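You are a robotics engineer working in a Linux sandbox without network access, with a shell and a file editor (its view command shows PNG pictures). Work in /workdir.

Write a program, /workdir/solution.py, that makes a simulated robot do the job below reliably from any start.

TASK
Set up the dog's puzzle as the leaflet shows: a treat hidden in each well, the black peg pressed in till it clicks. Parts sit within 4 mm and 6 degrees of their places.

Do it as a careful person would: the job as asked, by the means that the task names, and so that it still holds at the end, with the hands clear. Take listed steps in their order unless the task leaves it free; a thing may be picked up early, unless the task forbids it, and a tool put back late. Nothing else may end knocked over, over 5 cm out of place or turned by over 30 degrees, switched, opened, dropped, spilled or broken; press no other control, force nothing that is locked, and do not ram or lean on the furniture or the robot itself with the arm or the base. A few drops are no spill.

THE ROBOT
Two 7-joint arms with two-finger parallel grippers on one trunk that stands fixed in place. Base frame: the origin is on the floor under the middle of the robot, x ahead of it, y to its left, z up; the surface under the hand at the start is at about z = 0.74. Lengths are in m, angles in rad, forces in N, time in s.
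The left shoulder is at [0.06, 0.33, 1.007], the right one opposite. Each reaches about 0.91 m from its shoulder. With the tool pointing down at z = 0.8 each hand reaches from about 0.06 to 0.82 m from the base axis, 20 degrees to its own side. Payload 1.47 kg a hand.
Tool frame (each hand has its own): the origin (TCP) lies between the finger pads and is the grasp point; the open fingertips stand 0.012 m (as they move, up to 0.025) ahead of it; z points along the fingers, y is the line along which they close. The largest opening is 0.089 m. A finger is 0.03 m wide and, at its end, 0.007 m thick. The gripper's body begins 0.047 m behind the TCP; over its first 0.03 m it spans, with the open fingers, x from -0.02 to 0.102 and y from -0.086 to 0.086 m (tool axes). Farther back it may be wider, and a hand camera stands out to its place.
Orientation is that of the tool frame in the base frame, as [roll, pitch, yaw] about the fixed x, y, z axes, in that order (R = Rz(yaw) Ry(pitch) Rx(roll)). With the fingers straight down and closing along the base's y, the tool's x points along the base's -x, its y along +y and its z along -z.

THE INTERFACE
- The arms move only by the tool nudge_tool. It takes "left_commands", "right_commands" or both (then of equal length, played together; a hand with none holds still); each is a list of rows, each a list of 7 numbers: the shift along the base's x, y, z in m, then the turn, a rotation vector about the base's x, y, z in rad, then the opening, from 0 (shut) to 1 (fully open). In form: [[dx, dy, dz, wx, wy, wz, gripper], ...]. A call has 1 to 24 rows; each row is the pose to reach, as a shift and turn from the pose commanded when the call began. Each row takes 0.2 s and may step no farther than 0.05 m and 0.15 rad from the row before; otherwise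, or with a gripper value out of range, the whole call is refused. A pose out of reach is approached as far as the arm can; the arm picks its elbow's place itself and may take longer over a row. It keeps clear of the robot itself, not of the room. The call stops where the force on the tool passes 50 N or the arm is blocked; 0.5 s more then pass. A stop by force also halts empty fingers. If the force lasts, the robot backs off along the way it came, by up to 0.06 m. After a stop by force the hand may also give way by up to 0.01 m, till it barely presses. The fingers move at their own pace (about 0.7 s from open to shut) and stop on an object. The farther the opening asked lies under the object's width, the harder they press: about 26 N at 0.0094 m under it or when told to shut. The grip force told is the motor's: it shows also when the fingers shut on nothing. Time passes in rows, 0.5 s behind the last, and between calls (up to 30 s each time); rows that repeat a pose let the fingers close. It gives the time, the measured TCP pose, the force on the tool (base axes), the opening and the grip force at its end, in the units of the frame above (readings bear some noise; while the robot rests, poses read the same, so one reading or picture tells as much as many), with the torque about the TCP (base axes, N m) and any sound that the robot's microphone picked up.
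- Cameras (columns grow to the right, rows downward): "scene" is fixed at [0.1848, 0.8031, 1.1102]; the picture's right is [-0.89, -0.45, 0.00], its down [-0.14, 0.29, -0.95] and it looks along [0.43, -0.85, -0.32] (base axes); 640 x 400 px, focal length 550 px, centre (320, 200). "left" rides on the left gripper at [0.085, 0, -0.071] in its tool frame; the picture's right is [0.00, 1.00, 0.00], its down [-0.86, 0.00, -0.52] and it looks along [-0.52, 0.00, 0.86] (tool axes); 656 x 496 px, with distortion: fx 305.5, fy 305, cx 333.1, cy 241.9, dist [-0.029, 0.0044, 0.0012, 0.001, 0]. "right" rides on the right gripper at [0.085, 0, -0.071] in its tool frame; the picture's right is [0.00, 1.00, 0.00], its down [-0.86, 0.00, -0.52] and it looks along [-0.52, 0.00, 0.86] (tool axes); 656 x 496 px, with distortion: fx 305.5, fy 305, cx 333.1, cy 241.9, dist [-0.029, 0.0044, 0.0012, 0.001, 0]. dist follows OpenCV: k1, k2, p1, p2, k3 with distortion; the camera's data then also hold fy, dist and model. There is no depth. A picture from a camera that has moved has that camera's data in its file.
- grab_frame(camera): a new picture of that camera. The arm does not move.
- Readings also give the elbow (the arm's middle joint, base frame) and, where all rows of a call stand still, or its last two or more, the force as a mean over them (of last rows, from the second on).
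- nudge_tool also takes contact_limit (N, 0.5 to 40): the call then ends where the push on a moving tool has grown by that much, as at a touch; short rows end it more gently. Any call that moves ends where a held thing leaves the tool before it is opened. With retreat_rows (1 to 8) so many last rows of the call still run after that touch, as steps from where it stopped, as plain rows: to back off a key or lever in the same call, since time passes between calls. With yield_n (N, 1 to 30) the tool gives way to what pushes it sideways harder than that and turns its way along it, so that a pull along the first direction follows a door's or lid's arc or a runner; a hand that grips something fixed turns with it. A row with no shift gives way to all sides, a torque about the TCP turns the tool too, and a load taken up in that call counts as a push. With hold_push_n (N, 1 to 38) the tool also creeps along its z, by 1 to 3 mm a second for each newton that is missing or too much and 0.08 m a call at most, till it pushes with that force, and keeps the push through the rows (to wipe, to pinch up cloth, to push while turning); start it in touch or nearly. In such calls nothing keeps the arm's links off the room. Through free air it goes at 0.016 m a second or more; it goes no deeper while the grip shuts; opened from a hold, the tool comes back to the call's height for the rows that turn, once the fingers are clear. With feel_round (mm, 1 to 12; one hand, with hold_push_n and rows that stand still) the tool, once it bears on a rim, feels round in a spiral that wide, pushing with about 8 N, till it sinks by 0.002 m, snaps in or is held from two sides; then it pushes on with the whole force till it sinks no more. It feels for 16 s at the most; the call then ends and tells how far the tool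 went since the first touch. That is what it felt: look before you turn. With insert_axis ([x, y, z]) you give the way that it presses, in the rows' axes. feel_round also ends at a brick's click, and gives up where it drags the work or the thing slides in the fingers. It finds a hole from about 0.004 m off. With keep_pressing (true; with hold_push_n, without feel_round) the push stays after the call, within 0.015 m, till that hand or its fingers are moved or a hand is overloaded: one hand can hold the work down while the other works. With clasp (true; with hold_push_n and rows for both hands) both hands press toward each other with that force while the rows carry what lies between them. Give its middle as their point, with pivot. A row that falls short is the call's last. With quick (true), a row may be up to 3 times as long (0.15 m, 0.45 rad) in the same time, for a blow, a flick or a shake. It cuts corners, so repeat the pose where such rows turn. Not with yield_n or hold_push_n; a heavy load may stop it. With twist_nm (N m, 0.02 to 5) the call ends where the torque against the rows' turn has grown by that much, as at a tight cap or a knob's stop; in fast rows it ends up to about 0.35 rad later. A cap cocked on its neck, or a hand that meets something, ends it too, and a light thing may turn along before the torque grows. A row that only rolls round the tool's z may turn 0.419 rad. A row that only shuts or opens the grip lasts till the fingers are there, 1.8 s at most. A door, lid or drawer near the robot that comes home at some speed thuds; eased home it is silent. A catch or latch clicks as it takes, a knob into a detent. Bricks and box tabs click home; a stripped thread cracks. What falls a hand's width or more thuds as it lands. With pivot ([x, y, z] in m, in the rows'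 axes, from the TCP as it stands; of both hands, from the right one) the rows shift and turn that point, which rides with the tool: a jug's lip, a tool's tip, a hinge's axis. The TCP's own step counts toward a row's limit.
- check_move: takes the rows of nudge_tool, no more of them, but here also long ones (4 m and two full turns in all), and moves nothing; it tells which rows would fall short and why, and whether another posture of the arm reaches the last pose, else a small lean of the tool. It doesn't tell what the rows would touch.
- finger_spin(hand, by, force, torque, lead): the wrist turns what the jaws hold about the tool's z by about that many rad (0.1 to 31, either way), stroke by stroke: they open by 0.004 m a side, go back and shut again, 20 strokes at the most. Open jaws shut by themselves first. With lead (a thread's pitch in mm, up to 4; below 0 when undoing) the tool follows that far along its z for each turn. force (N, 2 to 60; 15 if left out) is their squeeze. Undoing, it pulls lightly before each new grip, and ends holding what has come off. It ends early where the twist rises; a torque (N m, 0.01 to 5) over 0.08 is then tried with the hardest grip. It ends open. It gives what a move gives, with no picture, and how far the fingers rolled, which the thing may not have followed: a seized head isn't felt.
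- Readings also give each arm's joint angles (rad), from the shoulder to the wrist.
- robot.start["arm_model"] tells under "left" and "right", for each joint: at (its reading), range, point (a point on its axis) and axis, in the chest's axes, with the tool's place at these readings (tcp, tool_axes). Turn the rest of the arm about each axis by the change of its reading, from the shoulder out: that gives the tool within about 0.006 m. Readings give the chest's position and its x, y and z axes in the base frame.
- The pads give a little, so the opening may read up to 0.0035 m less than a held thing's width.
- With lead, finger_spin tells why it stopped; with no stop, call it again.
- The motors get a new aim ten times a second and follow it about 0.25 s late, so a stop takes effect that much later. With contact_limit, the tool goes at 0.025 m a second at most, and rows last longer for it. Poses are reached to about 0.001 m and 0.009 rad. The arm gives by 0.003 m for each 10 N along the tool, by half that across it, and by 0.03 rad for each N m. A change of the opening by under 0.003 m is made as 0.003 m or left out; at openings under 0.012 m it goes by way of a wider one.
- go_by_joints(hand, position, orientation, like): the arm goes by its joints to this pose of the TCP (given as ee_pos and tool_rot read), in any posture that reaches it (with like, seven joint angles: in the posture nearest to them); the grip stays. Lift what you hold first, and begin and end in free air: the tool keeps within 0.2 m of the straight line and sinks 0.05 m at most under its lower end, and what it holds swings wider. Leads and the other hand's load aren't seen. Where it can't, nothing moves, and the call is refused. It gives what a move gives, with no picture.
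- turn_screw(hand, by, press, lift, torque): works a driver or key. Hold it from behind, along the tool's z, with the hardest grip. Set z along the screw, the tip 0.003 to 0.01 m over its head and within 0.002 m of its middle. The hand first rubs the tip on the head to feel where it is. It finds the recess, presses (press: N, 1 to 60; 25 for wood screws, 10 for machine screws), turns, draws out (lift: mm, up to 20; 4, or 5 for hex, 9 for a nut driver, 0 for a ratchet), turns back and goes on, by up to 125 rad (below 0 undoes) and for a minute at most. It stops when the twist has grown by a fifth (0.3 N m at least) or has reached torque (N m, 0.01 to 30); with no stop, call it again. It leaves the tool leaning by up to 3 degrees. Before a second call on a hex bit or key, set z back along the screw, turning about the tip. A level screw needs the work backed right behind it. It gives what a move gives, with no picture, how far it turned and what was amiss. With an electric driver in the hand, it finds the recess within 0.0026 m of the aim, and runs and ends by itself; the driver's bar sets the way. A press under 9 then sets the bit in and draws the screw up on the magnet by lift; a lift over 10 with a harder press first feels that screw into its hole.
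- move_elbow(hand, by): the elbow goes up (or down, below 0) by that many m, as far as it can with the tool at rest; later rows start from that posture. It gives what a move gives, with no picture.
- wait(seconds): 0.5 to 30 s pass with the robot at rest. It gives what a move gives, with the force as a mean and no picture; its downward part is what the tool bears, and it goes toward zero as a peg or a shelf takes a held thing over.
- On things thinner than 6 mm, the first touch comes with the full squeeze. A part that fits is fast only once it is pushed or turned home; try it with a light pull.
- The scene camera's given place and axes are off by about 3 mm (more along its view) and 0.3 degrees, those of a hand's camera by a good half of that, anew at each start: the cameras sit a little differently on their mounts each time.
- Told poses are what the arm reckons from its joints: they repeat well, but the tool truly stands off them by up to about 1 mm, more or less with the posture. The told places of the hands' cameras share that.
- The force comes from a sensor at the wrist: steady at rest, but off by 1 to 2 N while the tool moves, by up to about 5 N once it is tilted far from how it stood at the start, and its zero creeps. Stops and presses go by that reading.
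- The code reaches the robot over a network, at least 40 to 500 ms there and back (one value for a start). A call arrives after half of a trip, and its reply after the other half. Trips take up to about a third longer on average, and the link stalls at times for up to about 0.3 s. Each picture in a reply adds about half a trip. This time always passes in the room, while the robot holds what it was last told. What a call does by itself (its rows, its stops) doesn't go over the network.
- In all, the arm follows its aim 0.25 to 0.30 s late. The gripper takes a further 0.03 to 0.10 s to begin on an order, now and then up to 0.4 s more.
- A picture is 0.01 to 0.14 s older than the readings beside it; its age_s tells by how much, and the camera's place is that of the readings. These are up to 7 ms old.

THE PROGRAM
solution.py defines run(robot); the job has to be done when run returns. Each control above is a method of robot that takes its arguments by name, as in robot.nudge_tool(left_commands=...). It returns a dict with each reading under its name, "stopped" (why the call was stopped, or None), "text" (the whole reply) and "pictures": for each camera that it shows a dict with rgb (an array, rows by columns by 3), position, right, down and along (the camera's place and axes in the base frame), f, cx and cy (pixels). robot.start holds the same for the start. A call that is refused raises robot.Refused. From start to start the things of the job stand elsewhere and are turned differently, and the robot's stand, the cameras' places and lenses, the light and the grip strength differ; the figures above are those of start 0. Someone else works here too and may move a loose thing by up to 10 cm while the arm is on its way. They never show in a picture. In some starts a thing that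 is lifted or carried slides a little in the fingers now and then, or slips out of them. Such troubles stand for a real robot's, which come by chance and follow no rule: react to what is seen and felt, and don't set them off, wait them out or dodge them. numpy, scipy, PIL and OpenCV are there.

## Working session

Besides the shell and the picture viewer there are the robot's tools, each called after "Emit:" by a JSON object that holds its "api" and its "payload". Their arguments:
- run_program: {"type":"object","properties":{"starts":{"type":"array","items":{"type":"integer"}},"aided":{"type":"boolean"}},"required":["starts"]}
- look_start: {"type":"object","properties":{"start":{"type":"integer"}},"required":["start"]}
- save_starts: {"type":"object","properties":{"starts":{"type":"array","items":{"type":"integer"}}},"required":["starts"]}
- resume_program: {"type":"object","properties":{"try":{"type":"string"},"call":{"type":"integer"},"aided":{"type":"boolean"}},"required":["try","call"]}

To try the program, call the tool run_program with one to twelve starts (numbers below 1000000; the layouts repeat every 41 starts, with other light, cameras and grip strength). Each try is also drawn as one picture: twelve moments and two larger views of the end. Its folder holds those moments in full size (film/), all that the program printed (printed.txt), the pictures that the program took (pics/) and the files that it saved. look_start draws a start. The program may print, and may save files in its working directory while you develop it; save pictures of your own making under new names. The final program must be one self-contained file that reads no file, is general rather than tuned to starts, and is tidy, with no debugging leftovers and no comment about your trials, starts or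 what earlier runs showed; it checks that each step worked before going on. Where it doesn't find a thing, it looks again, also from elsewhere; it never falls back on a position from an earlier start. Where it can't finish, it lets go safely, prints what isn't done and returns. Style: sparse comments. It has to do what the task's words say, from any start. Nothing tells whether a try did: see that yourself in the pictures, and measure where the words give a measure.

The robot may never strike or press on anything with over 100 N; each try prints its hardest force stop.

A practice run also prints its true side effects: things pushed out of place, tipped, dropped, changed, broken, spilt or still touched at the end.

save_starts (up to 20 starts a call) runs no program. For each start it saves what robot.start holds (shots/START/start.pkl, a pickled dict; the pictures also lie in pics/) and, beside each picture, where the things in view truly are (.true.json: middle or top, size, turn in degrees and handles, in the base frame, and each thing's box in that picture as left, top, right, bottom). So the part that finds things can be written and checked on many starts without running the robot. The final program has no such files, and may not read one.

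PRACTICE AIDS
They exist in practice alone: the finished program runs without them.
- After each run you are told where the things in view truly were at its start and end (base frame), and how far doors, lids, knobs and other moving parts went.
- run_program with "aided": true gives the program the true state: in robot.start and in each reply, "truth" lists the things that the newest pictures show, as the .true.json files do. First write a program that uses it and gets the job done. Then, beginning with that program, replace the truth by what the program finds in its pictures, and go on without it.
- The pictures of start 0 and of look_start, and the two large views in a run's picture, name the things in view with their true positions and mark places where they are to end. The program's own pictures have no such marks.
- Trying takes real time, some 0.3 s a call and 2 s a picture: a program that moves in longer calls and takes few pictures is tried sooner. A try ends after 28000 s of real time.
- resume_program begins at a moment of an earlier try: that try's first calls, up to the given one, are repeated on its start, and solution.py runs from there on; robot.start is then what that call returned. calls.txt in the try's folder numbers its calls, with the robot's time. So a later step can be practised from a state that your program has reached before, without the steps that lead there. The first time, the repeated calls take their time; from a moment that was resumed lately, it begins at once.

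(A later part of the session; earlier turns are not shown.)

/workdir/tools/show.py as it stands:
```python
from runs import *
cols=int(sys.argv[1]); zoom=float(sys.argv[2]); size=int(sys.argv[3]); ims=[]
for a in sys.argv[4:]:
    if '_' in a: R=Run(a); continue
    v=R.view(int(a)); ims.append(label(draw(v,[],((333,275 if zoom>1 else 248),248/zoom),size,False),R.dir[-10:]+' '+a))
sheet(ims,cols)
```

View /workdir/view/a.png

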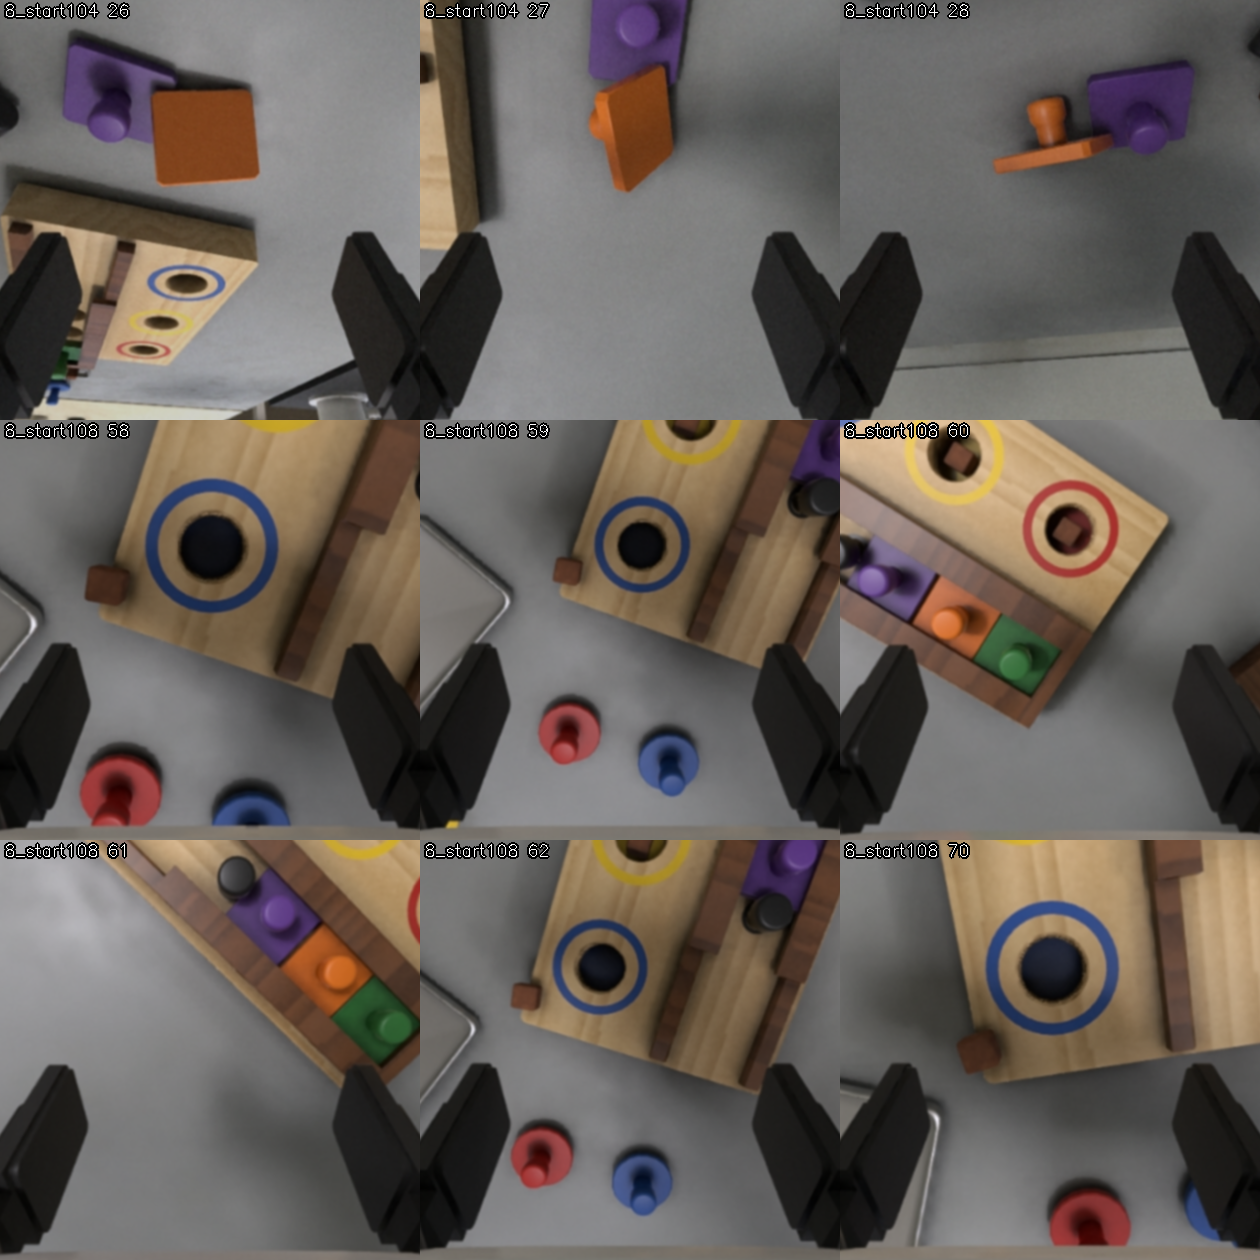

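```bash
cd /workdir; F='^#[0-9]* t[0-9]* . \(go\|park\|view_of\|swing\|rise\)'; grep -A175 "^Trying again: the peg slipped" runs/028_start147/log.txt | grep -v "$F" | grep -v track_board| cut -c1-170 | head -90; echo; grep -B22 -A32 "^Trying again: the peg is not in" runs/028_start110/log.txt | grep -v "$F" | grep -v track_board | cut -c1-200
```

```text
Trying again: the peg slipped out of the fingers
#163 LOOK 35 right view_of<locate
#165 LOOK 36 right view_of<examine
#167 LOOK 37 right view_of<examine
#169 LOOK 38 right view_of<examine
    examine False [0.27] None
#171 LOOK 39 right view_of<examine
#173 LOOK 40 right view_of<examine
#175 LOOK 41 right view_of<examine
    examine False [0.10] None
#178 LOOK 42 right view_of<locate
#181 LOOK 43 left view_of<locate
#183 LOOK 44 left view_of<locate
#186 LOOK 45 right view_of<locate
#188 LOOK 46 right view_of<examine
#190 LOOK 47 right view_of<examine
#192 LOOK 48 right view_of<examine
    examine False [0.08] None
#194 LOOK 49 right view_of<examine
#196 LOOK 50 right view_of<examine
#198 LOOK 51 right view_of<examine
    examine False [0.30] None
#200 LOOK 52 right view_of<locate
#203 LOOK 53 right view_of<locate
#205 LOOK 54 right view_of<examine
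#207 LOOK 55 right view_of<examine
#209 LOOK 56 right view_of<examine
    examine False [0.25] None
#212 LOOK 57 left view_of<examine
#214 LOOK 58 left view_of<examine
#216 LOOK 59 left view_of<examine
    examine False [0.05] None
#218 LOOK 60 left view_of<locate
#221 LOOK 61 right view_of<locate
#223 LOOK 62 right view_of<examine
#225 LOOK 63 right view_of<examine
#227 LOOK 64 right view_of<examine
    examine False [0.00] None
#229 LOOK 65 right view_of<examine
#231 LOOK 66 right view_of<examine
#233 LOOK 67 right view_of<examine
    examine False [0.14] None
#235 LOOK 68 right view_of<examine
#237 LOOK 69 right view_of<examine
#239 LOOK 70 right view_of<examine
    examine False [0.09] None
Trying again: the peg was not found
#242 LOOK 71 left view_of<locate
#244 LOOK 72 left view_of<locate
#247 LOOK 73 right view_of<locate
#249 LOOK 74 right view_of<examine
#251 LOOK 75 right view_of<examine
#253 LOOK 76 right view_of<examine
    examine False [0.07] None
#255 LOOK 77 right view_of<locate
#258 LOOK 78 right view_of<locate
#260 LOOK 79 right view_of<examine
#262 LOOK 80 right view_of<examine
#264 LOOK 81 right view_of<examine
    examine False [0.26] None
#267 LOOK 82 left view_of<examine
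#269 LOOK 83 left view_of<examine
#272 LOOK 84 left view_of<examine
    examine False [0.05] None
#274 LOOK 85 left view_of<locate
#277 LOOK 86 right view_of<locate
#279 LOOK 87 right view_of<examine
#281 LOOK 88 right view_of<examine
#283 LOOK 89 right view_of<examine
    examine False [0.00] None
#285 LOOK 90 right view_of<examine
#287 LOOK 91 right view_of<examine
#289 LOOK 92 right view_of<examine
    examine False [0.00] None
Trying again: the peg was not found
#292 LOOK 93 left view_of<locate
#294 LOOK 94 left view_of<locate
#297 LOOK 95 right view_of<locate
#299 LOOK 96 right view_of<examine
#301 LOOK 97 right view_of<examine
#303 LOOK 98 right view_of<examine
    examine False [0.29] None
#305 LOOK 99 right view_of<locate
#308 LOOK 100 right view_of<examine
#311 LOOK 101 right view_of<examine
#313 LOOK 102 right view_of<examine
    examine True [0.45] peg [ 467.52 -160.53  747.92] yaw -107.1 lean 82.5 | err [ 1.52 -0.53 -2.08] yaw -53.0 tilt 83
    plan right peg cost 5.40 [ 0.46 -0.19  0.77  1.27  0.93  0.  ]
#314 t677 r take<bring  [ 458.3 -190.3  818.1] F [2.1, -0.8, 1.2] op 38.0/0  
#315 LOOK 103 right take<bring

    sight True [0.55] peg [ 540.56 -269.72  749.55] yaw -82.9 lean 82.8 | err [-1.44  1.28 -0.45] yaw 15.0 tilt 83
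#228 t463 r take<bring  [ 540.6 -296.5  791.9] F [0.2, -0.2, 0.6] op 38.0/0  
#229 t465 r take<bring {'contact_limit': 4} [ 541.1 -297.   771. ] F [0.2, -0.1, 0.3] op 38.0/0  
#230 t466 r grip<take  [ 541.1 -297.   771. ] F [0.0, -0.1, 0.6] op 23.6/28  
#231 t468 r bring<lock {'contact_limit': 8} [ 541.3 -297.1  800.7] F [0.2, -0.1, 0.2] op 23.6/28  
#232 LOOK 58 right bring<lock
    sight_load (0.16) grip [-8.4  -0.53 17.9 ] axis [-0.57  0.01 -0.82] peg [ 540.24 -270.54  780.11] yaw -82.9 lean 82.8 | err [-0.76 -0.54 -0.89] yaw 13.0 tilt 83
#233 t474 r hover<set_down  [487.  -62.1 853.9] F [0.2, -0.4, 0.3] op 23.6/28  
#234 LOOK 59 right hover<set_down
    sight_load (0.34) grip [-7.41 -0.16 18.65] axis [-0.57  0.   -0.82] peg [502.68 -67.86 823.79] yaw -19.2 lean 0.1 | err [-0.32  0.14 -1.21] yaw 129.0 tilt 0
#235 t476 r set_down<bring  [487.1 -62.1 833.1] F [0.3, -0.2, 0.5] op 23.6/27  
#236 t478 r set_down<bring {'contact_limit': 4} [487.7 -62.4 824.2] F [0.4, -0.8, 0.1] op 23.6/28 {'stopped': 'stopped in row 7 (right hand): the force on the tool changed by as much as was asked'} [ 
#237 t479 r grip<set_down  [487.7 -62.2 824.2] F [0.9, -2.3, 0.7] op 23.6/28  
#238 t488 r set_down<bring {'hold_push_n': 8, 'insert_axis': [0, 0, -1], 'feel_round': 4} [485.8 -65.7 814.3] F [-1.2, -3.9, 2.4] op 23.6/28 {'stopped': 'stopped in row 3 (right hand): it sank and bea
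#239 t489 r set_down<bring  [485.2 -65.2 819.6] F [-1.8, -4.0, 0.9] op 23.6/28  
#240 t491 r grip<release  [485.  -64.8 819.8] F [0.3, -0.4, 0.1] op 30.4/0  
#243 LOOK 60 right view_of<peg_in_hole
    peg_in_hole False [0.16] peg [500.93 -72.4  789.84] yaw -20.0 lean 1.4 | err [-8.07 -1.4  -0.16] yaw 151.0 tilt 15
Trying again: the peg is not in its hole
#245 LOOK 61 right view_of<peg_in_hole
    peg_in_hole False [0.15] peg [500.96 -72.51 789.8 ] yaw -20.0 lean 1.4 | err [-8.04 -1.51 -0.2 ] yaw 151.0 tilt 15
#247 LOOK 62 right view_of<locate
#250 LOOK 63 right view_of<locate
#253 LOOK 64 left view_of<locate
#256 LOOK 65 right view_of<examine
#258 LOOK 66 right view_of<examine
#260 LOOK 67 right view_of<examine
    examine True [0.42] peg [512.54 -72.06 788.91] yaw -24.4 lean 0.0 | err [ 3.54 -1.06 -1.09] yaw 151.0 tilt 15
    plan right peg cost 1.18 [ 0.51 -0.07  0.83  1.31  0.18  0.  ]
#261 t530 r take<bring  [512.9 -73.1 882.7] F [0.4, 0.1, 0.5] op 38.0/0  
#262 LOOK 68 right take<bring
    sight True [0.32] peg [512.74 -74.06 788.95] yaw -43.3 lean 0.0 | err [ 3.74 -3.06 -1.05] yaw 151.0 tilt 15
#263 t532 r take<bring  [511.9 -74.8 853.6] F [0.6, 0.2, 0.5] op 38.0/0  
#264 t534 r take<bring {'contact_limit': 4} [512.3 -74.9 831.6] F [0.2, 0.0, 0.3] op 38.0/0  
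#265 t536 r grip<take  [512.2 -74.9 831.6] F [0.5, 0.0, 0.3] op 24.3/28  
#266 t538 r bring<lock {'contact_limit': 8} [512.2 -74.7 862. ] F [0.3, 0.3, -0.1] op 24.3/28  
#267 LOOK 69 right bring<lock
    sight_load FAILED (0.24) [0.93]
Trying again: the peg has turned in the fingers
```

```bash
cd /workdir/tools; python show.py 3 1.6 420 028_start147 36 37 38 028_start110 58 59 60 66 68 69; grep -A12 "LOOK 103" ../runs/028_start147/log.txt | cut -c1-200;  grep -B14 "LOOK 58" ../runs/028_start110/log.txt | cut -c1-200
```

```text
#315 LOOK 103 right take<bring
    sight True [0.37] peg [ 468.54 -160.94  747.83] yaw -109.7 lean 82.5 | err [ 2.54 -0.94 -2.17] yaw -53.0 tilt 83
#316 t680 r take<bring  [ 458.5 -190.8  791.5] F [2.1, -0.5, 1.4] op 38.0/0  
#317 t682 r take<bring {'contact_limit': 4} [ 458.1 -190.1  769.5] F [2.1, -0.3, 1.5] op 38.0/0  
#318 t683 r grip<take  [ 458.  -190.   769.6] F [2.1, -0.3, 1.4] op 24.0/24  
#319 t686 r bring<lock {'contact_limit': 8} [ 457.5 -189.5  799. ] F [2.0, -0.1, 1.2] op 24.0/24  
#320 LOOK 104 right bring<lock
    sight_load FAILED (0.19) [0.37]
Trying again: the peg has turned in the fingers
#321 t689 r hover<set_down  [ 539.4 -315.5  821.8] F [1.7, -0.2, 0.9] op 24.0/24  [ 0.3   0.35 -0.52  2.14  0.96  1.01 -2.46]
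#322 LOOK 105 right hover<set_down
    sight_load (0.25) grip [-6.58  1.17 20.77] axis [-0.49  0.09 -0.86] peg [ 541.45 -292.55  792.44] yaw -80.1 lean 63.1 | err [ 1.45  0.45 -0.56] yaw -55.0 tilt 62
#323 t692 r set_down<back_off  [ 538.6 -315.6  794.3] F [1.9, -0.2, 0.7] op 24.0/24  [ 0.28  0.41 -0.49  2.15  1.01  0.97 -2.52]
    sight_load (0.16) grip [-3.16  0.6  16.68] axis [ 1.   -0.01  0.06] peg [ 537.86 -270.5   784.9 ] yaw -91.9 lean 82.7 | err [-1.14  1.5  -0.1 ] yaw 17.0 tilt 82
#221 t447 r set_down<bring  [ 541.1 -288.6  777.6] F [0.2, -0.1, 0.6] op 23.6/28  
#222 t448 r set_down<bring {'contact_limit': 4} [ 540.9 -288.3  769.5] F [-0.3, -0.9, 3.0] op 23.6/28  
#223 t450 r grip<release  [ 541.  -288.3  768.4] F [-0.2, -0.2, 0.6] op 30.0/0  
#224 t452 r rise<release  [ 541.1 -287.9  828.4] F [-0.3, -0.3, 0.7] op 30.0/0  
    plan right peg cost 4.44 [ 0.54 -0.3   0.77  1.58  0.84  0.  ]
#225 t457 r take<bring  [ 540.8 -292.   849.7] F [-0.2, -0.1, 0.4] op 38.0/0  
#226 t461 r take<bring  [ 540.7 -295.8  819.7] F [0.4, -0.2, 0.5] op 38.0/0  
#227 LOOK 57 right take<bring
    sight True [0.55] peg [ 540.56 -269.72  749.55] yaw -82.9 lean 82.8 | err [-1.44  1.28 -0.45] yaw 15.0 tilt 83
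#228 t463 r take<bring  [ 540.6 -296.5  791.9] F [0.2, -0.2, 0.6] op 38.0/0  
#229 t465 r take<bring {'contact_limit': 4} [ 541.1 -297.   771. ] F [0.2, -0.1, 0.3] op 38.0/0  
#230 t466 r grip<take  [ 541.1 -297.   771. ] F [0.0, -0.1, 0.6] op 23.6/28  
#231 t468 r bring<lock {'contact_limit': 8} [ 541.3 -297.1  800.7] F [0.2, -0.1, 0.2] op 23.6/28  
#232 LOOK 58 right bring<lock
```

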